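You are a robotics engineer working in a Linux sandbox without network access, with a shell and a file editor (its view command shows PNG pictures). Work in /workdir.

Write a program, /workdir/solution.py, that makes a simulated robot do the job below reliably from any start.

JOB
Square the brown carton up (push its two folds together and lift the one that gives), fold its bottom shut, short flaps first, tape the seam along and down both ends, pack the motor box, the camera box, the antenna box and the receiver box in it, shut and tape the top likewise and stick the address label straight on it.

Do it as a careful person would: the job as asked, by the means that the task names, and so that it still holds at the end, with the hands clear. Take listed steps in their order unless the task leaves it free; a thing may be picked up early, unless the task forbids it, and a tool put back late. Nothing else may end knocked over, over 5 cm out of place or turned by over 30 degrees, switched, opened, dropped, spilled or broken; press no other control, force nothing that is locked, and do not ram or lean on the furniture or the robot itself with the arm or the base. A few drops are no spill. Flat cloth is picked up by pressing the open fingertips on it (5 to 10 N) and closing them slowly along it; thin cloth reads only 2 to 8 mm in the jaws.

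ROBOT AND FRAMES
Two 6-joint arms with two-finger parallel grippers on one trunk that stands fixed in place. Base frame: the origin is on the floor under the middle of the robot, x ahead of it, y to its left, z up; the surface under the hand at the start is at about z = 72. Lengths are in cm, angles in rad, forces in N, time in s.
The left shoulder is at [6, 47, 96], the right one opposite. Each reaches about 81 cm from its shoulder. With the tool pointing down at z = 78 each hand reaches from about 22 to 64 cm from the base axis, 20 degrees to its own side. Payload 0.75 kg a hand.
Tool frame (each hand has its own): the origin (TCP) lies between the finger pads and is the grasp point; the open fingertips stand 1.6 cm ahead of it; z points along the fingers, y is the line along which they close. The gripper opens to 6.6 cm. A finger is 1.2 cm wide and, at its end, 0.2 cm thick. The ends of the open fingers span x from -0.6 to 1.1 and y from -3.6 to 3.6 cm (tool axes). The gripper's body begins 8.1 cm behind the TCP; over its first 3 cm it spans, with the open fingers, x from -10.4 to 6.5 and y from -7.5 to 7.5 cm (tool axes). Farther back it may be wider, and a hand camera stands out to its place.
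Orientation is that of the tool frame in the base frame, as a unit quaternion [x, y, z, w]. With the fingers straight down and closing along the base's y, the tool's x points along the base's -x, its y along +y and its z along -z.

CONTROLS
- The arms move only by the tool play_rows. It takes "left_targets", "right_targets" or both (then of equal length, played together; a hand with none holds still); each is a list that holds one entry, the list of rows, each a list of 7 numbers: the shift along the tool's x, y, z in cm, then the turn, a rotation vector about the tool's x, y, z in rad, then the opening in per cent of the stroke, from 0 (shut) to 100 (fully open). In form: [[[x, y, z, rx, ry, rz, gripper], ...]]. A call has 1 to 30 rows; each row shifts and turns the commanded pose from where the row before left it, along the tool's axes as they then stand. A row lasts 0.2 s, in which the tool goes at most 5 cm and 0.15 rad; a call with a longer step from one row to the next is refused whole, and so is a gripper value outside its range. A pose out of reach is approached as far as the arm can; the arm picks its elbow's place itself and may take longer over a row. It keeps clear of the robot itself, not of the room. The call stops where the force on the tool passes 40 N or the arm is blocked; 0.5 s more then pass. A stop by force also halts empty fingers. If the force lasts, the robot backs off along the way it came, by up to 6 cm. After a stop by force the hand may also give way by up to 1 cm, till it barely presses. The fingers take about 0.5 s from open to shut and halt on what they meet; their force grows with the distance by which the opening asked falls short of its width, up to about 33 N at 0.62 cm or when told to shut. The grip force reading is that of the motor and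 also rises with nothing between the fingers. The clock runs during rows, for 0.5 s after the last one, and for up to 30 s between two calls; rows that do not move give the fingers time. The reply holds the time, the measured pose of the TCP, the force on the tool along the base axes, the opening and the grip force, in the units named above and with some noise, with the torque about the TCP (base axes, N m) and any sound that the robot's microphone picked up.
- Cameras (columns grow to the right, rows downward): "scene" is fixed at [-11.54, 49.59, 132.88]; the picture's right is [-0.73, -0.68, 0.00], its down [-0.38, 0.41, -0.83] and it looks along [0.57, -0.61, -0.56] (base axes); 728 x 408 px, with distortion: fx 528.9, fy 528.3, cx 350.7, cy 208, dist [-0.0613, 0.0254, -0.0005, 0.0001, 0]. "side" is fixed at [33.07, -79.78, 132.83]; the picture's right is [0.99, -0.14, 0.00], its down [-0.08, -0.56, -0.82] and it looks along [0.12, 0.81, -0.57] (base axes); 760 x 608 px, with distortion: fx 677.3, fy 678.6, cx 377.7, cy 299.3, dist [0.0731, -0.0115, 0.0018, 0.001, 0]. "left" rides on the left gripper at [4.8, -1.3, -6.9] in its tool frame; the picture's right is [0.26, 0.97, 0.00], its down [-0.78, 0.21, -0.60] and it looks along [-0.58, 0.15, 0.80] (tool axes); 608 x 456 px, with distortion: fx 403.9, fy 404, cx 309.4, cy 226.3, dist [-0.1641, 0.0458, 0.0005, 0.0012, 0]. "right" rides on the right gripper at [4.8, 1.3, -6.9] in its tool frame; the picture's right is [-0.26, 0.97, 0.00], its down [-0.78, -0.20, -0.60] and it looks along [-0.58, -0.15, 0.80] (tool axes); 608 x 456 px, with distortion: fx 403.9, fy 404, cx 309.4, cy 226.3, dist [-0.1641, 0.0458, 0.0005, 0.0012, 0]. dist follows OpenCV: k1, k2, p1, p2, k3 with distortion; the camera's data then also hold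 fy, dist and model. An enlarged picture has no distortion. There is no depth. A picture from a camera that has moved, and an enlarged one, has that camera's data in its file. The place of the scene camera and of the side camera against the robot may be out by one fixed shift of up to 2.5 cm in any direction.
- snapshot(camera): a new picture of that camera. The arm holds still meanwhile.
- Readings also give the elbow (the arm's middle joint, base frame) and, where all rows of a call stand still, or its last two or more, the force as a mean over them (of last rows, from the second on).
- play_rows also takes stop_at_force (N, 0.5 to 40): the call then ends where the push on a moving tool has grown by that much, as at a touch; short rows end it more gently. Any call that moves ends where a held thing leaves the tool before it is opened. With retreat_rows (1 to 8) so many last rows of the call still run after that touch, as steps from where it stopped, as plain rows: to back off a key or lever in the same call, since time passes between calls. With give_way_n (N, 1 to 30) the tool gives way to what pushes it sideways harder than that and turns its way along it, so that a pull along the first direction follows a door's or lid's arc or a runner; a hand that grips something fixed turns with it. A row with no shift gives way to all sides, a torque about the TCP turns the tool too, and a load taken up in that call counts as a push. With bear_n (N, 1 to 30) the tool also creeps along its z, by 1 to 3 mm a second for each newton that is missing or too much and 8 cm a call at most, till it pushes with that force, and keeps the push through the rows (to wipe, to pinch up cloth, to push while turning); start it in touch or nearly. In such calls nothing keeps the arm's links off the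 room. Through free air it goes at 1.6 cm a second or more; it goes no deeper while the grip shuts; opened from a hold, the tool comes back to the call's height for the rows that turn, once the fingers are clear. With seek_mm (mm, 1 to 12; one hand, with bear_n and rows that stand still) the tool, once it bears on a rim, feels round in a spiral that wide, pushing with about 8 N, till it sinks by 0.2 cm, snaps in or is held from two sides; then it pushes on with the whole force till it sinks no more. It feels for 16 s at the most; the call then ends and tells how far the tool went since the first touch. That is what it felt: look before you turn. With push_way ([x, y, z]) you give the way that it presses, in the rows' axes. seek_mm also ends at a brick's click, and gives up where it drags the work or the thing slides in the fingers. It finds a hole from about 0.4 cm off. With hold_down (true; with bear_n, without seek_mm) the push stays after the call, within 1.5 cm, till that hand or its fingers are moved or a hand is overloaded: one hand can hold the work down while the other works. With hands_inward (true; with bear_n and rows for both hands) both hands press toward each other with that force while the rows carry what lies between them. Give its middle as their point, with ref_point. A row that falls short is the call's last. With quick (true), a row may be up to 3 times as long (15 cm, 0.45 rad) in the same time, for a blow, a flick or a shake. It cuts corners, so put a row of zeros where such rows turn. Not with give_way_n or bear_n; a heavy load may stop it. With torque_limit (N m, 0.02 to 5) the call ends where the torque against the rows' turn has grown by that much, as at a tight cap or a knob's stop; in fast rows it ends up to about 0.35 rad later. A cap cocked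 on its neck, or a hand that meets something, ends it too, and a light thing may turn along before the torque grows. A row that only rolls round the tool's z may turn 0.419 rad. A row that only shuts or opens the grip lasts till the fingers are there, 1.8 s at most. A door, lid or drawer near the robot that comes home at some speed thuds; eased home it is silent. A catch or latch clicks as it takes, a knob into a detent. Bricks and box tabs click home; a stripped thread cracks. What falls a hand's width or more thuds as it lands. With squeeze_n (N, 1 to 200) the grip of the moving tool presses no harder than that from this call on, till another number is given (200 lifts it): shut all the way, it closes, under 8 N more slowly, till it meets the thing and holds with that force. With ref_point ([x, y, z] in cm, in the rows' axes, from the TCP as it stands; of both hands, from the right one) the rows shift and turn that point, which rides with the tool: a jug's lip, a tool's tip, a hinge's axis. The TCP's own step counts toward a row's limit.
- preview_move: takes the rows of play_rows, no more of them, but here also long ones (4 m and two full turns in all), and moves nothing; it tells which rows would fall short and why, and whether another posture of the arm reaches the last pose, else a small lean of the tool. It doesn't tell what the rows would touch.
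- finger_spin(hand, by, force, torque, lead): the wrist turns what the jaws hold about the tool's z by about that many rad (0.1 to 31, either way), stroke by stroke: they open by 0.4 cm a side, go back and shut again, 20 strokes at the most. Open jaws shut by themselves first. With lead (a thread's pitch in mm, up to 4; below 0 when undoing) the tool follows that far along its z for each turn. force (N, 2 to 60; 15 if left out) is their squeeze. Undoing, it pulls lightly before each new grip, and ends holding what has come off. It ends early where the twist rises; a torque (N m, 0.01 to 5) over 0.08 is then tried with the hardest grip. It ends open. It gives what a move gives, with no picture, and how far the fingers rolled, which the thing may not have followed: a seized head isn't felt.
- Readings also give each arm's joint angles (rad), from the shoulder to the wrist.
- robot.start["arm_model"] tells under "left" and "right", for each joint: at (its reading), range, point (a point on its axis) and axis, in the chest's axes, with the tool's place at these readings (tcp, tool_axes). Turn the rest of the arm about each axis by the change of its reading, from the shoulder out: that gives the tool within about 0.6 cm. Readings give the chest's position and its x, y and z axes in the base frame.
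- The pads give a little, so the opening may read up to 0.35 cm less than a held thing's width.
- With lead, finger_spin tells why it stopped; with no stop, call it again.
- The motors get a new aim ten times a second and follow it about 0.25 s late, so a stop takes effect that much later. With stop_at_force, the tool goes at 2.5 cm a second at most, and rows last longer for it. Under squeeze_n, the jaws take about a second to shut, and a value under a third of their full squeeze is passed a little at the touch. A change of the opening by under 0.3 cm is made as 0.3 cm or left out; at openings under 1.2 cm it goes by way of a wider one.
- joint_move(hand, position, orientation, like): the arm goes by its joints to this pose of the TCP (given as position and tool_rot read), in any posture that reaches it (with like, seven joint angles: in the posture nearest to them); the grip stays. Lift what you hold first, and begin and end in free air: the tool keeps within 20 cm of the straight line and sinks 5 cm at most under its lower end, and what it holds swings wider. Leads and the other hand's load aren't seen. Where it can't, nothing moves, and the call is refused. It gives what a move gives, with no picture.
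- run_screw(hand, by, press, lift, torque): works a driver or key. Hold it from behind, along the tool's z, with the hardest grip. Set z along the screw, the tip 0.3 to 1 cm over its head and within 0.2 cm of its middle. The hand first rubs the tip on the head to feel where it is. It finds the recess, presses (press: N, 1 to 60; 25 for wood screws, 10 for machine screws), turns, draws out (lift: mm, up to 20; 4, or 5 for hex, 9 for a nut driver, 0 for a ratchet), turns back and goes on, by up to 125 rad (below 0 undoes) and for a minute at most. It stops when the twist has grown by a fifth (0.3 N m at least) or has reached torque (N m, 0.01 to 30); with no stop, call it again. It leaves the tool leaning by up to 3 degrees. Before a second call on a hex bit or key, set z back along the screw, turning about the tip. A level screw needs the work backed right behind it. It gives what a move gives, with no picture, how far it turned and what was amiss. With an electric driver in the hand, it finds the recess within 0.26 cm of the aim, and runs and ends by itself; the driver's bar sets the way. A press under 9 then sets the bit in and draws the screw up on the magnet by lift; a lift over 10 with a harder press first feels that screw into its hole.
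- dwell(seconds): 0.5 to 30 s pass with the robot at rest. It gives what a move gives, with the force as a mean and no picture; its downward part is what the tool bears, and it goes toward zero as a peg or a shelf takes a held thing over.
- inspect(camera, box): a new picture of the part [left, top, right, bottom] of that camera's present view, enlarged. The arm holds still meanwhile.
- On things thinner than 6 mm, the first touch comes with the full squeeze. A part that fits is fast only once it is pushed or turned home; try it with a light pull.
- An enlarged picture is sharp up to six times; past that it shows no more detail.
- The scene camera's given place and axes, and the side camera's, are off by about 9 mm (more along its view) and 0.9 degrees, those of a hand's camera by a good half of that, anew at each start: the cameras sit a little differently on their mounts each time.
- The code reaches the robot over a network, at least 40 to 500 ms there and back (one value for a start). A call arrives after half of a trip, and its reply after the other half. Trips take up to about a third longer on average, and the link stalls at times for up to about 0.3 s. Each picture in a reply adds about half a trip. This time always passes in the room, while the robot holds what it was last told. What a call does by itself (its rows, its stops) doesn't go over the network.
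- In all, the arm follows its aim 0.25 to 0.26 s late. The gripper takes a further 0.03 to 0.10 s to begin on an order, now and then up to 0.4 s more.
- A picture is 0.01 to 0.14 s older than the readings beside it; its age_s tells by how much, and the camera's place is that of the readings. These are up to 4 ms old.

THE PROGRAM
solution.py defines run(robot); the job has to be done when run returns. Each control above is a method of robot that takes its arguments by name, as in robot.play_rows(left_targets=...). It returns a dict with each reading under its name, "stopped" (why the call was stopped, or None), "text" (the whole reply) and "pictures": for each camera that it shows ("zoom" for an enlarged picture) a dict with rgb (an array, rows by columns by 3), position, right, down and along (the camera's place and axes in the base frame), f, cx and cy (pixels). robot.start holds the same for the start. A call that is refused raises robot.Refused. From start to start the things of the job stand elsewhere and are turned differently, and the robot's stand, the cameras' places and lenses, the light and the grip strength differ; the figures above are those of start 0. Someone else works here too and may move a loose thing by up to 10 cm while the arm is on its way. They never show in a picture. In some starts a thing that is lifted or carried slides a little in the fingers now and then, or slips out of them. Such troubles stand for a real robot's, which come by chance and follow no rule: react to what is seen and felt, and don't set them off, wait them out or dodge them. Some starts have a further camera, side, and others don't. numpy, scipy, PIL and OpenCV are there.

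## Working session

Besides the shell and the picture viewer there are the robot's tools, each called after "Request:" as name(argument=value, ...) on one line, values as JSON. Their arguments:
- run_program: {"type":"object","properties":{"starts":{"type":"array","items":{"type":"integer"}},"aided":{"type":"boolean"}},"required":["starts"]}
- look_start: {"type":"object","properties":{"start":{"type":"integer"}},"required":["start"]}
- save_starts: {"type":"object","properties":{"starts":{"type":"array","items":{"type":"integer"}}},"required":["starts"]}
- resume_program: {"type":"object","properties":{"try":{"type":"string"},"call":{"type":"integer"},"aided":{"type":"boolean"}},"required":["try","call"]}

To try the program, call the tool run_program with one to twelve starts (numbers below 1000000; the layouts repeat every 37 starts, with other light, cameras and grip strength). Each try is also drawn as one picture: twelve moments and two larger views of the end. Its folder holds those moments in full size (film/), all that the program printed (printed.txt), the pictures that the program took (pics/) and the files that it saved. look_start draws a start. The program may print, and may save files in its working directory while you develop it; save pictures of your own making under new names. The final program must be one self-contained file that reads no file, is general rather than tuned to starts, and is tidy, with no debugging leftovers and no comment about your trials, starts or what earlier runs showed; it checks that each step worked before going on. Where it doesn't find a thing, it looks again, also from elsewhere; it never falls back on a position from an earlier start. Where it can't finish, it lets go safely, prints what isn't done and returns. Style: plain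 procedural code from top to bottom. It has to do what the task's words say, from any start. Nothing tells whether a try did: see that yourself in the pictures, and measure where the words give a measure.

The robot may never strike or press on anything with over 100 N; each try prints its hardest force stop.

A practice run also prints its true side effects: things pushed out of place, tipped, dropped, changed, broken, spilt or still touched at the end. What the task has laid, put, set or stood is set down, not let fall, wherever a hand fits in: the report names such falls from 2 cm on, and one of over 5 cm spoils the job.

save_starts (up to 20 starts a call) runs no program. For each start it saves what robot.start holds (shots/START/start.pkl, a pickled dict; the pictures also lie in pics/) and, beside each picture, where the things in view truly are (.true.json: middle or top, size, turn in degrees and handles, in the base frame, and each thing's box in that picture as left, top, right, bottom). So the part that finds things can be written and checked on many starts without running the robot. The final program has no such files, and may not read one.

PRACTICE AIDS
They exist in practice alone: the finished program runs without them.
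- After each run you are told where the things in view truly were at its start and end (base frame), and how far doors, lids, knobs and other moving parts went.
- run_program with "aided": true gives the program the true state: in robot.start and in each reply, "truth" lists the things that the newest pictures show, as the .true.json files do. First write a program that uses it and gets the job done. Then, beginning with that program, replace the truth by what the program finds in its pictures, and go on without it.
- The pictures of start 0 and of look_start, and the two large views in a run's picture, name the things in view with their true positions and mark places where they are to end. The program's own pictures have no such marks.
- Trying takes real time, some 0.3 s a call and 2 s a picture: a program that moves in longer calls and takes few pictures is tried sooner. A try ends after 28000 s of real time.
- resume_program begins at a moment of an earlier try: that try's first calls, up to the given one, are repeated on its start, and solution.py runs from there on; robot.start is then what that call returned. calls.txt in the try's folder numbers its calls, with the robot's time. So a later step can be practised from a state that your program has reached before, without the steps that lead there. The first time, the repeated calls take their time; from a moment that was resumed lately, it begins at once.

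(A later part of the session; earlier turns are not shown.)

```bash
cd /workdir; sed -n 380,480p src/1_core.py; cat src/3_things.py src/4_find.py
```

```text
def straight(hand, q, targets, counts):
    """Rows along straight lines through targets (tip, tool, opening, force), or None where one is out of reach."""
    track = []
    for (tip0, tool0, _, push0), (tip1, tool1, opening, push1), count in zip(targets, targets[1:], counts):
        swing = turn_of(tool0.T @ tool1)
        for k in np.arange(1, count + 1) / count:
            q = inverse(hand, tip0 + (tip1 - tip0) * k, tool0 @ cv2.Rodrigues(swing * k)[0], q)
            if q is None:
                return None
            track.append((q, opening, push0 + (push1 - push0) * k))
    return track


def at(tip=None, tool=None, opening=None, push=None):
    """A target; what is left out stays as it is."""
    return tip, tool, opening, push


def move(*stages, speed=3.0, swing=0.11):
    """Go straight through stages, each a target for one or both hands, at so many cm and rad a row."""
    hands = [hand for hand in HANDS if any(hand in stage for stage in stages)]
    targets = {hand: [(*aim(hand), ARM[hand]["opening"], ARM[hand]["push"])] for hand in hands}
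    counts = []
    for stage in stages:
        most = 0
        for hand in hands:
            old = targets[hand][-1]
            new = tuple(was if wanted is None else wanted for was, wanted in zip(old, stage.get(hand, at())))
            targets[hand].append(new)
            most = max(most, norm(new[0] - old[0]) / speed, norm(turn_of(old[1].T @ new[1])) / swing, norm(new[3] - old[3]) / 3)
        counts.append(int(most) + 1)
    tracks = {hand: straight(hand, ARM[hand]["q"], targets[hand], counts) for hand in hands}
    if any(track is None for track in tracks.values()):
        raise Trouble("a straight move leaves the arm's reach")
    play(tracks)


def go(hand, *target, speed=3.0, swing=0.11, **named):
    move({hand: at(*target, **named)}, speed=speed, swing=swing)


def shift(hand, by, **named):
    go(hand, aim(hand)[0] + by, **named)


def grip(hand, opening, rows=3):
    move(*[{hand: at(opening=opening)}] * rows)


def squeeze(hand, force):
    """Shut a hand, and from now on grip with no more than a force."""
    play({hand: [(ARM[hand]["q"], 0, ARM[hand]["push"])] * 6}, squeeze_n=force)


def release(hand, opening):
    ARM[hand].update(load=None, holds=None, point=NONE)
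    grip(hand, opening)


def learn(hand):
    """Update the model of how far each joint trails its command, from a move in free air."""
    arm = ARM[hand]
    trail = lag(hand) + arm["bias"] + arm["friction"] * arm["way"]
    arm["trails"] = arm["trails"][-39:] + [(arm["way"].copy(), trail)]
    ways, trails = (np.array(column) for column in zip(*arm["trails"]))
    for j in range(6):
        good = (np.abs(ways[:, j]) > 0.99) & (np.abs(trails[:, j]) < 0.06)
        terms = np.vstack([np.column_stack([np.ones(good.sum()), ways[good, j]]), 0.8 * np.eye(2)])
        bias, friction = np.linalg.lstsq(terms, np.r_[trails[good, j], 0, 0.8 * FRICTION[j]], rcond=None)[0]
        arm["bias"][j], arm["friction"][j] = bias, max(friction, 0.4 * FRICTION[j])


def travel(goals):
    """Bring hands through free air to postures; goals maps a hand to (joint angles, opening)."""
    if any(q is None for q, _ in goals.values()):
        raise Trouble("a pose is out of reach")
    now = {hand: (ARM[hand]["q"], ARM[hand]["opening"]) for hand in HANDS}
    plans = []
    if len(goals) == 2:
        ways = {hand: route(hand, *goals[hand]) for hand in HANDS}
        if all(ways.values()):
            need = min([3.5] + [apart(*({hand: end[hand][i] for hand in HANDS} for i in (0, 1))) - 0.5 for end in (now, goals)])
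            openings = {hand: goals[hand][1] for hand in HANDS}
            steps = range(max(len(way) for way in ways.values()))
            if all(apart({hand: way[min(k, len(way) - 1)] for hand, way in ways.items()}, openings) >= need for k in steps):
                plans = [ways]
    for order in itertools.permutations(goals):
        if not plans:
            places = dict(now)
            for hand in order:
                plans.append({hand: route(hand, *goals[hand], places[OTHER[hand]])})
                places[hand] = goals[hand]
            plans = plans if all(way for plan in plans for way in plan.values()) else []
    if not plans:
        raise Trouble("no free way for the arms")
    for ways in plans:
        tracks = {}
        for hand, way in ways.items():
            ARM[hand]["trim"] = np.zeros(6)
            before = way[-2] if len(way) > 1 else ARM[hand]["q"]
            tracks[hand] = [(q, goals[hand][1], NONE) for q in way[:-1] + [0.3 * before + 0.7 * way[-1], way[-1]]]
# ---------------------------------------------------------------- the things

BOXES = {"motor box": ("blue box", (5.2, 5.2, 4.0)), "camera box": ("yellow box", (5.6, 4.4, 3.6)),
         "antenna box": ("green box", (9.2, 3.8, 2.8)), "receiver box": ("red box", (6.6, 4.4, 2.4))}
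LENGTH, BREADTH, HEIGHT, CARD, TOP = 22.74, 15.66, 10.1, 0.36, 5.3
SHORT_FLAP, LONG_FLAP = 6.84, 7.6
FLAPS = ("near", "right", "far", "left")
UNFOLDED = dict.fromkeys((*FLAPS, "under"), 0)
LABEL_HEIGHT, GUN_HEIGHT = 79.5, 74.9
CIRCLE = np.array([heading(angle) for angle in range(0, 360, 20)])


def placed(x, y, z, yaw, parts):
    """Blocks given as (middle, size) in a thing's own axes, put in the base frame."""
    axes = turn(Z, yaw)
    return [block(vec(x, y, z) + axes @ middle, axes, size) for middle, size in parts]


def find_box(name, views, middle, radius):
    """Look for a box within a radius of a point on the surface that it stands on."""
    colour, size = BOXES[name]

    def parts(x, y, yaw):
        return placed(x, y, middle[2], yaw, [(Z * size[2] / 2, size)])

    guess = spot(views, middle[2] + size[2] - 0.5, [(colour, 0, 0, *size[:2], 1), (colour, 0, 0, size[0] + 5, size[1] + 5, -1)],
                 middle, radius, range(0, 180, 10))
    guesses = [guess + (0, 0, more) for more in (0, 45, 90, 135)]
    found, quality = fit(views, lambda *x: [(colour, [corners(part) for part in parts(*x)])], guesses, (0.6, 0.6, 10), 0.3)
    if quality < 0.2 or not in_view(views, parts(*found)):
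        return False
    WORLD[name], JOB[name] = parts(*found), (vec(*found[:2], middle[2]), found[2])
    return True


def flat_carton(x, y, yaw):
    return placed(x, y, TABLE, yaw, [((0, 0, 0.45), (36.3, HEIGHT, 0.9)), ((-3.7, 0, 0.2), (28.9, HEIGHT + 2 * SHORT_FLAP, 0.4)),
                                     ((-7.4, 0, 0.2), (21.5, HEIGHT + 2 * LONG_FLAP, 0.4)),
                                     ((7.4, 0, 1.1), (21.5, HEIGHT + 2 * LONG_FLAP, 0.4))])


def find_flat_carton(views, middle, radius):
    guess = spot(views, TABLE + 0.7, [("brown", 0, 0, 36, 25, 1), ("brown", 0, 0, 42, 31, -0.5)], middle, radius, range(-160, -19, 5))
    found, quality = fit(views, lambda *x: [("brown", [corners(part) for part in flat_carton(*x)])], guess, (1, 1, 3))
    if quality < 0.75 or not in_view(views, flat_carton(*found)):
        return False
    WORLD["carton"], JOB["flat carton"] = flat_carton(*found), (vec(*found[:2], TABLE), found[2])
    return True


def carton_frame(carton):
    """The middle of the carton and its axes: along the seam, across it, and toward the flaps that are worked on."""
    u, place = heading(carton["yaw"]), vec(carton["x"], carton["y"], TABLE)
    if carton["lying"]:
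        return place + BREADTH / 2 * (cos(carton["shear"]) * u + sin(carton["shear"]) * Z), np.column_stack([u, Z, np.cross(u, Z)])
    return place + Z * (HEIGHT / 2 + (0.2 if carton["under"] else LONG_FLAP)), turn(Z, carton["yaw"])


def carton_faces(carton):
    """The walls and flaps as quadrangles; a flap's angle is 0 in line with its wall and 90 when shut."""
    slant = heading(carton["shear"]) * BREADTH / 2
    folds = [X * LENGTH / 2 * a + slant * b for a, b in ((-1, -1), (1, -1), (1, 1), (-1, 1), (-1, -1))]
    faces = []
    for a, b, depth, flap in zip(folds, folds[1:], (LONG_FLAP, SHORT_FLAP) * 2, FLAPS):
        along = unit(b - a)
        inward = vec(-along[1], along[0], 0)
        faces.append([a - Z * HEIGHT / 2, b - Z * HEIGHT / 2, b + Z * HEIGHT / 2, a + Z * HEIGHT / 2])
        for way, angle in ((Z, carton[flap]), (-Z, carton["under"])):
            hinge = way * (HEIGHT / 2 + 0.4 * max(sin(angle), 0))
            rim = hinge + depth * (way * cos(angle) + inward * sin(angle))
            faces.append([a + 0.5 * along + hinge, b - 0.5 * along + hinge, b - 0.5 * along + rim, a + 0.5 * along + rim])
    middle, axes = carton_frame(carton)
    return middle + np.array(faces) @ axes.T


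def set_carton(**changes):
    """Note what is known of the carton, and keep the arms clear of it."""
    carton = JOB["carton"] = {**JOB.get("carton", {}), **changes}
    axes = turn(Z, carton["yaw"])
    local = carton_faces(carton).reshape(-1, 3) @ axes
    WORLD["carton"] = [block(axes @ (local.min(0) + local.max(0)) / 2, axes, np.ptp(local, axis=0))]


def find_carton(free, views, radius):
    """Fit the squared carton's place, and the angles named in `free`, to the pictures."""
    names = [name for name in ("x", "y", "yaw", *free) if name not in FLAPS]
    carton, steps = dict(JOB["carton"]), (1.5, 1.5, 5, 12)[:len(names)]

    def model(*values, **changes):
        faces = carton_faces({**carton, **dict(zip(names, values)), **changes})
        return [("carton", [*faces, faces[::3].reshape(-1, 3)])]

    guess = vec(*[carton[name] for name in names])
    around = [guess + np.pad((*heading(way)[:2] * radius * 0.6, yaw), (0, len(names) - 3)) for way in (0, 90, 180, 270) for yaw in (-30, 30)]
    around += [guess + (0, aside, 0, 30 - guess[3]) for aside in (-8, 0, 8) if "shear" in free]
    for guesses, least in ((guess, 0.88), ([guess, *around], 0.77)):
        found, quality = fit(views, model, guesses, steps)
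        flaps = [flap for flap in FLAPS if flap in free]
        for flap in flaps * 2:
            expected = JOB["carton"][flap]
            carton[flap] = max(expected + np.arange(-180, 181, 6), key=lambda angle: -1e9 if not -95 < angle < 100 else
                               agreement(views, model(*found, **{flap: angle}))[0] - 2 * abs(angle - expected))
            found, quality = fit(views, model, found, np.divide(steps, 2)) if flap == flaps[-1] else (found, quality)
        if quality > least and all(found[3:] < 100):
            set_carton(**{**carton, **dict(zip(names, found)), "match": agreement(views, model(*found))[0]})
            return in_view(views, WORLD["carton"])
    return False


def find_label(views, middle, radius, least=0.45):
    """Look for the label on its feeder; its yaw points toward the feeder."""
    def parts(x, y, yaw):
        return placed(x, y, LABEL_HEIGHT, yaw, [((0, 0, 0), (9, 6, 0.05)), ((4.15, 0, -3.75), (10.9, 11.7, 7.5))])

    patches = [("white", 1.5, 0, 6, 6, 1.5), ("dark", 7.2, 0, 5, 11.5, 1), ("dark", 2, 4.5, 6, 2.6, 0.5), ("dark", 2, -4.5, 6, 2.6, 0.5)]
    guess = spot(views, LABEL_HEIGHT, patches, middle, radius, range(-50, 51, 5))
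    found, quality = fit(views, lambda *x: [(colour, [corners(part)]) for colour, part in zip(("white", "dark"), parts(*x))],
                         guess, (0.6, 0.6, 4))
    if quality < least or not in_view(views, parts(*found)[:1]):
        return False
    WORLD["label"], WORLD["feeder"] = parts(*found)[:1], placed(*found[:2], LABEL_HEIGHT, found[2], [((3.8, 0, -3.75), (12, 11.8, 7.5))])
    JOB["label"] = vec(*found[:2], LABEL_HEIGHT), found[2]
    return True


def gun_frame(origin, yaw, up):
    """The origin and axes of the lying tape gun: x runs from the handle to the roller, z points up (1) or down (-1) from its open side."""
    return origin, turn(Z, yaw) * (1, up, up)


def gun_layers(origin, axes):
    """The tape gun's coloured parts as seen from above; where its side plate lies on top, it hides most of the roll."""
    def drum(radius, low, high):
        points = np.vstack([vec(3.85, 1, z * axes[2, 2]) + radius * CIRCLE for z in (low, high)])
        points[:, 1] = points[:, 1].clip(min=-9 if axes[2, 2] > 0 else 2.3)
        return origin + points @ axes.T

    handle = corners(block(origin + axes @ vec(-8.55, -1.6, 0), axes, (12.6, 2.1, 3.4)))
    return [("red", [drum(3.55, 2.4, 2.5), handle]), ("orange", [drum(5.4, -2.4, 2.4)])]


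def gun_parts(origin, axes):
    parts = [((-8.5, -1.6, 0), (12.8, 2.2, 3.6)), ((3.85, 1, 0), (10.7, 6, 5.8)), ((3.85, 1, 0), (6, 10.7, 5.8)), ((11.4, -3.2, 0), (8.6, 6.1, 5.8))]
    return [block(origin + axes @ middle, axes, size) for middle, size in parts]


def fit_gun(views, origin, yaw, up):
    """The gun's place near a guess, and how well it fits."""
    def model(x, y, yaw):
        return gun_layers(*gun_frame(vec(x, y, GUN_HEIGHT), yaw, up))

    (x, y, yaw), quality = fit(views, model, (*origin[:2], yaw), (0.6, 0.6, 3), 0.2)
    return (vec(x, y, GUN_HEIGHT), yaw, up), quality


def set_gun(place):
    JOB["gun"], WORLD["gun"] = place, gun_parts(*gun_frame(*place))


def find_gun(views, middle, radius):
    """Look for the tape gun, lying on either side, within a radius of a point."""
    rolls = {1: [("red", 3.85, 1, 5, 5, 1), ("orange", 3.85, 1, 11, 11, 1.5)], -1: [("red", 3.85, -3.3, 4, 2, 0.5), ("orange", 3.85, -4.5, 9, 4, 1)]}
    fits = []
    for up, roll in rolls.items():
        patches = roll + [("red", -8.5, -1.6 * up, 12, 2, 1), ("red", -8.5, -1.6 * up, 14, 7, -1)]
        *origin, yaw = spot(views, TABLE + 4.5, patches, middle, radius, range(-180, 180, 5))
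        fits.append(fit_gun(views, origin, yaw, up))
    place, quality = max(fits, key=lambda found: agreement(views, gun_layers(*gun_frame(*found[0])))[0])
    if quality < 0.4 or not in_view(views, gun_parts(*gun_frame(*place))[:2]):
        return False
    set_gun(place)
    return True


def find_leaflet(points):
    """The tall leaflet at the back, as a block behind the leaning plane that holds the most landmarks."""
    points = np.array([point for point in points if point[0] > 55 and abs(point[1] + 15) < 45 and gap(point[None]) > 1.8]).reshape(-1, 3)
    planes = []
    for yaw in range(-40, 41, 2):
        depths = points @ turn(Z, yaw) @ turn(Y, 20) @ X
        planes += [(np.sum(np.abs(depths - depth) < 0.6), yaw, depth) for depth in depths[::10]]
    count, yaw, depth = max(planes, default=(0, 0, 0))
    if count < 40:
        return block((80, -15, TABLE), np.eye(3), (36, 70, 56))
    axes = turn(Z, yaw) @ turn(Y, 20)
    local = points @ axes
    left = np.percentile(local[np.abs(local[:, 0] - depth) < 0.6, 1], 95) + 3
    foot = (TABLE - depth * axes[2, 0]) / axes[2, 2]
    return block(axes @ vec(depth + 10, left - 23, foot + 13), axes, (20, 46, 32))


# ---------------------------------------------------------------- looking

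SIGHT = {hand: frame(vec(-0.43, -0.12 * SIDE[hand], 0.9), Y) for hand in HANDS}
SURVEY = {
    "left": [(0.78, 0.15, 1.3, 0.42, 1.1, 1.03), (0.77, 0.53, 0.82, 0.11, 1.68, 0.44), (0.65, 0.6, 1.08, 0.06, 1.23, -0.9),
             (0.86, 0.19, 1.18, -0.58, 1.79, -1.64), (0.99, 0.34, 1.65, -1.13, 1.08, -0.97), (0.91, 0.19, 1.77, -0.53, 0.74, -0.89),
             (-0.03, 0.02, 1.83, 0.98, 1.67, 0.28), (-0.45, 0.14, 2.23, 1.61, 1.62, 0.32)],
    "right": [(0.82, 0.2, 1.48, -0.1, 1.56, 1.27), (0.21, 0.03, 1.75, 0.89, 1.37, 1.0), (-0.14, 0.06, 1.6, 1.15, 1.26, 1.27),
              (-0.36, 0.51, 1.62, 1.42, 1.83, 0.97), (-0.44, 0.07, 1.52, 0.26, 2.0, -0.37), (0.16, 0.02, 2.07, 0.86, 1.04, -0.89),
              (0.74, 0.12, 1.47, -0.1, 1.21, -0.61), (0.64, 0.59, 0.84, 0.22, 1.54, -0.29)]}


def viewpoint(hand, point, far, around, used, line):
    """The nearest free posture from which a hand's camera sees a point, not close to the places used before.

    Where a line is given, the camera looks along it from its own end if it can.
    """
    options = []
    for slope, azimuth, roll in itertools.product((48, 60, 72), range(0, 360, 30), range(0, 360, 30)):
        eye = point + far * (cos(slope) * heading(azimuth) + sin(slope) * Z)
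        tool = frame(point - eye, heading(roll + 15)) @ SIGHT[hand].T
        q = inverse(hand, eye - tool @ LENS[hand], tool)
        if q is not None and ease(hand, q) > 0.2 and abs(q[3]) < 2 and all(norm(eye - other) > far / 2 for other in used):
            askew = 0.01 * abs(slope - 60) if line is None else 0.05 * slope + 0.04 * abs(wrap(azimuth - bearing(SIDE[hand] * line)))
            options.append((effort(q, ARM[hand]["q"]) + askew, eye, q))
    other_arm = cKDTree(np.vstack(body(OTHER[hand], around, OPEN)))
    for _, eye, q in sorted(options, key=lambda option: option[0]):
        sight = np.linspace(point, eye, 12)
        if (room(hand, q, OPEN) > 3 and other_arm.query(np.vstack(body(hand, q, OPEN) + [sight[4:]]))[0].min() > 5.5
                and gap(sight[2:], ("carton", "gun")) > 1):
            return q, eye
    return None, None


def locate(name, find, hands, point, far, line=None):
    """Look at a point with some hands' cameras till `find` makes out the thing, each time from elsewhere and farther off."""
    used, views = [], []
    for more in (0, 6, 14, 20):
        postures = {hand: ARM[hand]["q"] if hand in hands or busy(hand) else REST for hand in HANDS}
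        ready = []
        for hand in hands:
            q, eye = viewpoint(hand, point, far + more, postures[OTHER[hand]], used, line)
            if q is not None:
                postures[hand], ready, used = q, ready + [hand], used + [eye]
        travel({hand: (q, OPEN) for hand, q in postures.items() if not busy(hand)})
        views = [view for view in views if view["hand"] not in ready] + [picture(hand) for hand in ready]
        if views and find(views, 12 + more):
            return views
    raise Trouble(f"the {name} is not to be seen")


def look_round():
    """Calibrate the arms from pictures all round the table and find the things in them."""
    WORLD["unseen"] = [block((50, 0, TABLE), np.eye(3), (80, 200, 22)), block((80, 0, TABLE), np.eye(3), (36, 200, 56))]
    views = []
    for order in (1, -1):
        for postures in list(zip(*SURVEY.values()))[::order]:
            travel({hand: (np.array(q) - (0, 0.1 * (order < 0), 0, 0, 0, 0), OPEN) for hand, q in zip(HANDS, postures)})
            views += [picture(hand) for hand in HANDS]
        points = calibrate(views)
        if points is not None:
            break
    else:
        raise Trouble("the pictures do not show enough to calibrate the arms")
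    searches = {"label": (find_label, "left", vec(55, 16, LABEL_HEIGHT), 22), "gun": (find_gun, "right", vec(50, -55, TABLE), 22),
                "flat carton": (find_flat_carton, "right", vec(44, -22, TABLE), 22)}
    searches.update({name: (partial(find_box, name), "left", vec(43, 12, TABLE), 32) for name in BOXES})
    for name, (find, hand, middle, radius) in searches.items():
        if not find(views, middle, radius):
            locate(name, lambda views, _: find(views, middle, radius), [hand], middle, 42)
    del WORLD["unseen"]
    WORLD["leaflet"] = [find_leaflet(points)]
```

```bash
cd /workdir; cat src/5_boxes.py src/6_square.py
```

```text
# ---------------------------------------------------------------- the boxes

PARKING = [vec(x, y, DECK) for x in (3.5, 13.5) for y in (4.8, -4.8, -14.4)]


def locate_box(name, hands):
    middle = JOB[name][0]
    hand = min(hands, key=lambda hand: norm(middle - shoulder(hand)) + 5 * SIDE[hand])
    return locate(name, lambda views, radius: find_box(name, views, middle, radius), [hand], middle + 2 * Z, 30)


def box_pose(place, tip, tool):
    """A pose given in the axes of a box that stands at a place (middle of its foot, yaw), put in the base frame."""
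    middle, yaw = place
    return middle + turn(Z, yaw) @ tip, turn(Z, yaw) @ tool


def best_grasp(name, place):
    """The roomiest way to take a box from the table: (merit, hand, tip, tool, opening), in the axes of the box."""
    size = vec(*BOXES[name][1])
    options = []
    for across, skew, roll, tilt, slide, spare in itertools.product(
            (X, -X, Y, -Y), (0, -18, 18), (0, -13, 13), (0, -20, 20, -35, 35, -48, 48), (0, -1, 1), (2.4, 1.3)):
        closing, along = turn(Z, skew) @ across, np.cross(across, Z)
        wide = abs(across @ size) / cos(skew) / cos(roll) + 2 * abs(sin(skew))
        if wide < 5.8:
            tool = turn(along, roll) @ frame(np.cross(closing, Z) * sin(tilt) - Z * cos(tilt), closing)
            opening = min(wide + spare, OPEN)
            tip = (Z * max(size[2] - 2.2, 0.95, 0.8 + opening / 2 * abs(sin(roll)))
                   + along * (slide * (abs(along @ size) / 2 - 1.4) + along @ tool[:, 2]))
            awkward = 0.01 * abs(tilt) + 0.25 * abs(slide) + 0.02 * abs(skew) + 0.04 * abs(roll)
            options.append((0.5 * (opening - wide) - awkward, tip, tool, opening))
    best = (-9.0, None, None, None, None)
    for (merit, tip, tool, opening), hand in itertools.product(sorted(options, key=lambda option: -option[0]), HANDS):
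        if merit + 1.5 > best[0]:
            clear = clearance(hand, [above(*box_pose(place, tip, tool), rise) for rise in (0, 3, 6)], opening, (name, "carton"))
            if clear > 0.15:
                merit += min(clear, 1.5) - 0.1 * (box_pose(place, tip, tool)[1][:, 0] @ vec(1, 0, 1) > 0)
                best = max(best, (merit, hand, tip, tool, opening), key=lambda option: option[0])
    return best


def best_push(name):
    """The push that brings a box to the best place for a grasp: (merit there, hand, tool, from, to, force downward).

    Where the fingers have no room behind the box, they bear on its top and draw it along.
    """
    (middle, yaw), size = JOB[name], vec(*BOXES[name][1])
    points = middle + skin(size * (-0.5, -0.5, 0), size * (0.5, 0.5, 1)) @ turn(Z, yaw).T
    best = (-9.0, None, None, None, None, None)
    for way in map(heading, range(0, 360, 30)):
        if middle[0] + 6 * way[0] < min(middle[0], 38) or min(gap(points + k * way, (name, "table", "carton")) - min(0.8, 0.2 * k) for k in (2, 4, 6)) < 0:
            continue
        rim = (size[:2] / 2 / (np.abs(way @ turn(Z, yaw))[:2] + 1e-6)).min()
        pushes = []
        for hand, tilt, azimuth, roll in itertools.product(HANDS, (-25, -10, 10, 25, 38, 48), (-50, -25, 0, 25, 50), (0, 90, -90)):
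            lean = bearing(middle - shoulder(hand)) + azimuth
            tool = frame(heading(lean) * sin(tilt) - Z * cos(tilt), heading(lean + 90 + roll))
            behind = middle + Z - (rim + 1.5 + max(0, -way @ tool[:, 2]) * 1.5 * size[2]) * way
            for start, force in [(behind, 0)] * (tilt > 0) + [(middle + size[2] * Z - 0.6 * way, 6)] * (tilt < 20):
                poses = [above(start, tool, rise) for rise in (0, 3, 6)] + [(start + 4 * way, tool), (start + 7.5 * way, tool)]
                clear = clearance(hand, poses, 0, (name, "carton"))
                if clear > 0.8 and (force or clearance(hand, poses[:2], 0, ("carton",)) > 0.3):
                    pushes.append((min(clear, 2) - 0.02 * abs(tilt) - force, hand, tool, start, start + 7.5 * way, force))
        if pushes:
            push = max(pushes, key=lambda push: push[0])[1:]
            merit = best_grasp(name, (middle + 5 * way, yaw))[0] - 0.5 * (gap(points + 5 * way, set(WORLD) - {"carton"}) < 0.5) - 0.15 * push[-1]
            best = max(best, (merit, *push), key=lambda option: option[0])
    return best


def reach_alone(hand, tip, tool, opening):
    travel({hand: (inverse(hand, tip, tool), opening), OTHER[hand]: (REST, OPEN)})


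def push_box(hand, tool, start, end, force):
    back = end + (0.2 * Z if force else unit(start - end))
    reach_alone(hand, *above(start, tool, 6), 0)
    go(hand, *above(start, tool, 1.5))
    settle(hand)
    move({hand: at(start, push=-force * Z)}, {hand: at(end)}, speed=1.2)
    move({hand: at(back, push=NONE)}, {hand: at(*above(back, tool, 6))})


def take_box(name, views, hand, tip, tool, opening):
    """Take a box by a grasp given in its axes and lift it clear."""
    size, (middle, yaw) = vec(*BOXES[name][1]), JOB[name]
    reach_alone(hand, *above(*box_pose(JOB[name], tip, tool), 6), opening)
    found = find_box(name, views + [dict(picture(hand), close=True)], middle, 3)
    turned = wrap(JOB[name][1] - yaw, 90 if size[0] == size[1] else 180)
    if not found or norm(JOB[name][0] - middle) > 1.2 or abs(turned) > 15:
        raise Trouble(f"the {name} is no longer where it was")
    JOB[name] = JOB[name][0], yaw + turned
    grasp = box_pose(JOB[name], tip, tool)
    go(hand, *above(*grasp, 3))
    settle(hand)
    go(hand, *grasp, speed=1.2)
    grip(hand, 0, 4)
    check_hold(hand, name)
    ARM[hand].update(load=(skin(size * (-0.5, -0.5, 0), size * (0.5, 0.5, 1)) - tip) @ tool, holds=(name, tip, tool, opening))
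    WORLD.pop(name, None)
    go(hand, *above(*grasp, 6), speed=1.5)
    check_hold(hand, name)


def check_hold(hand, name):
    if width(hand) < 1.5:
        raise Trouble(f"the {hand} hand does not hold the {name}")


def put_on_deck(hand):
    """Set the box that a hand holds on the robot's deck; the back row is filled first, to leave room for a hand that leans."""
    name, tip, tool, opening = ARM[hand]["holds"]
    size, options = vec(*BOXES[name][1]), []
    for (rank, middle), yaw in itertools.product(enumerate(PARKING), range(0, 360, 45)):
        poses = [above(*box_pose((middle, yaw), tip, tool), rise) for rise in (0, 6)]
        if clearance(hand, poses, opening, ("deck",)) > 0.7:
            askew = 20 * (yaw % 90 > 0) + 4 * (yaw % 180 > 0 and size[0] > size[1])
            options.append((effort(inverse(hand, *poses[1]), ARM[hand]["q"]) + 3 * max(0, poses[1][1][0, 2]) + askew + 5 * rank, (middle, yaw)))
    if not options:
        raise Trouble(f"there is no room for the {name} on the deck")
    place = min(options, key=lambda option: option[0])[1]
    tip, tool = box_pose(place, tip, tool)
    reach({hand: at(tip + 6 * Z, tool)})
    go(hand, tip + 1.5 * Z)
    go(hand, tip - 0.1 * Z, speed=0.7)
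    check_hold(hand, name)
    release(hand, opening)
    JOB[name], WORLD[name] = place, placed(*place[0], place[1], [(Z * size[2] / 2, size)])
    go(hand, *above(tip, tool, 6))


def park_box():
    """Put the box that is easiest to take on the robot's deck, out of the carton's way and in reach of the right hand."""
    name = max(BOXES, key=lambda name: best_grasp(name, JOB[name])[0] if JOB[name][0][2] == TABLE else -99)
    for pushes in range(4):
        views = locate_box(name, HANDS)
        if JOB[name][0][2] == DECK:
            return
        merit, hand, tip, tool, opening = best_grasp(name, JOB[name])
        better, *push = best_push(name) if merit < 1.6 and pushes < 3 else (merit,)
        if better < merit + 0.4:
            break
        push_box(*push)
    if hand is None:
        raise Trouble(f"no hand can get at the {name}")
    take_box(name, views, hand, tip, tool, opening)
    put_on_deck(hand)
# ---------------------------------------------------------------- squaring the carton up

PIVOT, SWING, FRONT_WALL = 11.0, 14.9, 7.6
OVERFOLD = 135


def locate_flat_carton():
    middle = JOB["flat carton"][0]
    locate("carton", lambda views, radius: find_flat_carton(views, middle, radius), HANDS, middle, 46)
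    middle, yaw = JOB["flat carton"]
    x, y, _ = middle - FRONT_WALL * heading(yaw)
    JOB["carton"] = dict(x=x, y=y, yaw=yaw, lying=True, shear=2, **UNFOLDED)


def locate_carton(*free):
    """Look at the carton with the free hands; returns its middle and u."""
    middle, axes = carton_frame(JOB["carton"])
    line = None if JOB["carton"]["lying"] else axes[:, 0] * np.sign(-axes[1, 0])
    locate("carton", partial(find_carton, free), [hand for hand in HANDS if not busy(hand)], middle, 42, line)
    return carton_frame(JOB["carton"])[0], heading(JOB["carton"]["yaw"])


def carton_foot():
    """The point of the table under the carton's lowest wall or its bottom, and u."""
    return vec(JOB["carton"]["x"], JOB["carton"]["y"], TABLE), heading(JOB["carton"]["yaw"])


def stop_pose(foot, u, back=0.0, lean=32):
    """The left hand's shut fingertips at the left fold of the carton whose lower wall has its middle at `foot`."""
    return foot - (PIVOT + 0.2 + back) * u + 0.15 * Z, frame(u * sin(lean) - Z * cos(lean), -u)


def right_fold(foot, u, shear):
    return foot + (PIVOT + SWING * cos(shear)) * u + (CARD + SWING * sin(shear)) * Z


def lift_pose(foot, u, shear, back=0.0):
    """The right hand's fingertips side by side, their edges on the right fold."""
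    return right_fold(foot, u, shear) + (0.4 + back) * u - 0.55 * Z, frame(-u * sin(24) - Z * cos(24), np.cross(u, Z))


def astride_pose(foot, u, shear, back=0.0, down=0.7):
    """The right hand astride the right fold: one finger on the wall below it and the other on the wall above."""
    tool = frame(-u * sin(28) - Z * cos(28), -u)
    return right_fold(foot, u, shear) + back * u - down * Z + tool @ vec(0, 1.8, np.interp(shear, (60, 90), (1, 0))), tool


def clamp_pose(hand, point, u, roll, tilt, back=0.0):
    """Fingertips on an end wall, on the line through a point; at roll 0 the hand's back camera is up, at 90 away from the robot."""
    s = SIDE[hand]
    return point + s * (LENGTH / 2 - 0.2 + back) * u, frame(-s * u * cos(tilt) - Z * sin(tilt), -s * turn(u, -roll) @ np.cross(Z, u))


def squaring_room(middle, yaw):
    """How much room the carton and the hands have to square it up at a place."""
    u = heading(yaw)
    foot = middle - FRONT_WALL * u
    folded = carton_faces(dict(x=foot[0], y=foot[1], yaw=yaw, lying=True, shear=OVERFOLD, **UNFOLDED))
    edges = np.linspace(folded, np.roll(folded, 1, axis=1), 9).reshape(-1, 3)
    rooms = [gap(edges, ("table", "carton")),
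             clearance("left", [stop_pose(foot, u, 1.5), stop_pose(foot, u, -1), stop_pose(foot, u, 1.5, 45)], 0, ("carton",)),
             clearance("right", [lift_pose(foot, u, shear, 1.5) for shear in (2, 20, 50, 88)], 2.4, ("carton",)),
             clearance("right", [astride_pose(foot, u, shear, 2) for shear in (25, 60, 100, OVERFOLD)], 3.6, ("carton",))]
    rooms += [clearance(hand, [clamp_pose(hand, foot + 7.8 * Z, u, 12, 7, back) for back in (0, 3)], 0, ("carton",)) for hand in HANDS]
    return min(rooms)


def pressing(hand, point, place):
    """The pose in which a hand's shut fingertips bear on a point of the flat carton when that lies at a place."""
    middle, yaw = place
    tip = middle + turn(Z, yaw) @ point
    outward = unit((tip - shoulder(hand)) * (1, 1, 0))
    lean = np.interp(norm(tip - shoulder(hand)), (57, 66), (0, 14))
    return tip, frame(outward * sin(lean) - Z * cos(lean), np.cross(Z, outward))


def drag(points, places):
    """Slide the flat carton through places; `points` tells for one or both hands where they bear on it."""
    poses = [{hand: pressing(hand, point, place) for hand, point in points.items()} for place in places]
    travel({hand: (inverse(hand, *above(*poses[0][hand], 5)) if hand in points else REST, 0) for hand in HANDS})
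    move({hand: at(tip + 1.2 * Z) for hand, (tip, _) in poses[0].items()})
    settle(*points, within=0.4)
    stages = [{hand: at(tip, push=-5 * Z) for hand, (tip, _) in poses[0].items()}] * 2
    for before, after in zip(poses, poses[1:]):
        stages.append({hand: at(tip, tool, push=3 * unit(tip - before[hand][0]) - 5 * Z) for hand, (tip, tool) in after.items()})
    move(*stages, speed=1.2)
    move({hand: at(push=NONE) for hand in points}, {hand: at(*above(*poses[-1][hand], 5)) for hand in points})


def place_flat_carton():
    """Slide the flat carton to where it lies across the robot with room all round."""
    goals = [(vec(x, y, TABLE), yaw) for x in (39.5, 37.5, 41.5) for y in range(-16, -35, -2) for yaw in (-90, -83, -97)]
    rooms = [min(squaring_room(*goal), 3) for goal in goals]
    for _ in range(6):
        locate_flat_carton()
        middle, yaw = JOB["flat carton"]
        merits = [clear - 0.04 * norm(place - middle) - 0.15 * abs(place[0] - 39.5) - 0.04 * abs(turned + 90)
                  for clear, (place, turned) in zip(rooms, goals)]
        goal, turned = goals[np.argmax(merits)]
        if abs(yaw + 90) < 13 and 35.5 < middle[0] < 46 and squaring_room(middle, yaw) > min(1.5, max(rooms) - 0.7):
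            return
        places = [(middle + (goal - middle) * k, yaw + (turned - yaw) * k) for k in np.linspace(0, 1, 7)]
        ways = []
        for point in (vec(-15, v, 0.8) for v in (0, -4.5, 4.5, -9, 9)):
            good = [tip[0] > 31 and clearance("left", [(tip, tool), above(tip, tool, 5)], 0, ("carton",)) > 1
                    for tip, tool in (pressing("left", point, place) for place in places)]
            ways.append(((good + [False]).index(False), point))
        count, point = max(ways, key=lambda way: way[0])
        if count >= 3:
            drag({"left": point, "right": vec(7, 0, 1.15)}, places[:count])
        else:
            toward = goal - middle if norm(goal - middle) > 3 else 4 * Y
            drag({"right": vec(1, 0, 1.15)}, [(middle + toward * k, yaw) for k in (0, 0.2, 1)])
    raise Trouble("the flat carton does not slide to where there is room")


def open_carton():
    """Push the two folds together and lift the right one till the walls stand upright; returns whether it gave.

    It gives only when the fingertips bear on the cut edge of the card, so their height is taken from a touch on the table.
    """
    foot, u = carton_foot()
    starts = {"left": stop_pose(foot, u, 0.9), "right": lift_pose(foot, u, 2, 1.3)}
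    reach({hand: at(*above(*start, 7), opening) for (hand, start), opening in zip(starts.items(), (0, 2.4))})
    move({hand: at(tip + 1.5 * Z) for hand, (tip, _) in starts.items()})
    settle(*HANDS)
    move({hand: at(tip - 0.45 * Z) for hand, (tip, _) in starts.items()}, speed=0.6)
    stop, start = (tip + (pose(hand)[0] - tip) * Z for hand, (tip, _) in starts.items())
    rise = 0.16
    for _ in range(4):
        move({"left": at(stop + 0.05 * Z, push=NONE), "right": at(start + rise * Z, push=NONE)}, {"right": at(start + rise * Z - 0.7 * u)})
        settle("right", within=0.06)
        move({"right": at(start + rise * Z - 3 * u)}, {"left": at(push=3 * u), "right": at(push=-3 * u)}, speed=0.6)
        error = (pose("right")[0] - start)[2] - 0.24
        if abs(error) < 0.11:
            break
        rise -= 0.8 * error
    span = norm(pose("right")[0] - pose("left")[0])
    nose = pose("right")[0] - 0.6 * u - right_fold(foot, u, 2)

    def stages(shears, forces):
        tips = [right_fold(foot, u, shear) + nose for shear in shears]
        return [{"left": at(push=force * u), "right": at(tip, push=force * unit(stop - tip))} for tip, force in zip(tips, forces)]

    move(*stages((2, 6, 12, 18, 24, 32, 40), (10, 14, 15, 12, 9, 6, 4)), speed=0.7)
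    gave = 1.1 < span - norm(pose("right")[0] - pose("left")[0]) < 3.6
    if gave:
        move(*stages(range(48, 89, 8), [4] * 6), *stages(range(80, 23, -8), [1] * 8), speed=1.3)
    else:
        move(*stages((30, 15, 4), (3, 3, 1)), speed=1.3)
    move({hand: at(aim(hand)[0] + 2.5 * SIDE[hand] * u + Z, push=NONE) for hand in HANDS})
    return gave


def raise_carton():
    """Push the half-open carton just past upright against the left hand and bear down on it with the right."""
    (foot, u), shear = carton_foot(), JOB["carton"]["shear"]
    reach({"left": at(*above(*stop_pose(foot, u, 1, 45), 7), 0), "right": at(*above(*astride_pose(foot, u, shear, 2), 6), 3.6)})
    move({"left": at(stop_pose(foot, u, 0.7)[0] + 1.5 * Z), "right": at(*above(*astride_pose(foot, u, shear, 2), 1))})
    settle(*HANDS)
    foot = foot - 0.5 * u
    move({"left": at(stop_pose(foot, u, 0.2)[0], push=-2 * Z), "right": at(*astride_pose(foot, u, shear, 2))}, speed=0.7)
    move(*[{"left": at(push=4 * u - 2 * Z),
            "right": at(*astride_pose(foot, u, angle, -0.3), push=-5 * u - np.interp(angle, (75, 97), (2, 11)) * Z)}
           for angle in np.linspace(shear, 97, 9)], speed=1.1)
    move({"left": at(push=NONE), "right": at(push=-4 * u - 13 * Z)}, speed=0.6)
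    shift("left", -8 * u + 14 * Z)
    set_carton(x=foot[0], y=foot[1], shear=97)


def overfold_carton():
    """Fold the carton over the other way, so that it springs back nearer to square."""
    if JOB["carton"]["shear"] < 70:
        raise_carton()
    else:
        (foot, u), shear = carton_foot(), JOB["carton"]["shear"]
        reach({"right": at(*above(*astride_pose(foot, u, shear, 1.5), 4), 3.6)})
        move({"right": at(*astride_pose(foot, u, shear, 0.6, 0))}, {"right": at(*astride_pose(foot, u, shear, 0.3, 0.5), push=-8 * Z)}, speed=0.8)
    (foot, u), shear = carton_foot(), JOB["carton"]["shear"]
    over = [at(*astride_pose(foot, u, angle, np.interp(angle, (97, 120), (0, 1)), 0.6), push=-np.interp(angle, (102, 125), (13, 5)) * Z)
            for angle in np.linspace(shear + 3, OVERFOLD, 10)]
    back = [at(*astride_pose(foot, u, angle, 1.4 + (OVERFOLD - angle) / 30, 0.8 - (OVERFOLD - angle) / 40), push=NONE)
            for angle in range(OVERFOLD - 5, 84, -10)]
    crease = [at(push=-12 * Z)] * 25
    move(*[{"right": target} for target in over + crease + back + [at(back[-1][0] + 5 * u + 3 * Z)]], speed=1.4)
    set_carton(shear=85)


def open_up():
    for _ in range(5):
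        place_flat_carton()
        if open_carton():
            return set_carton(shear=30)
    raise Trouble("the carton's fold does not give")


def square_up():
    for least in (88.5, 88.5, 88, 87, 86, 86, 86):
        locate_carton("shear")
        if JOB["carton"]["shear"] > least:
            return
        overfold_carton()
    raise Trouble("the carton does not stay square")
```

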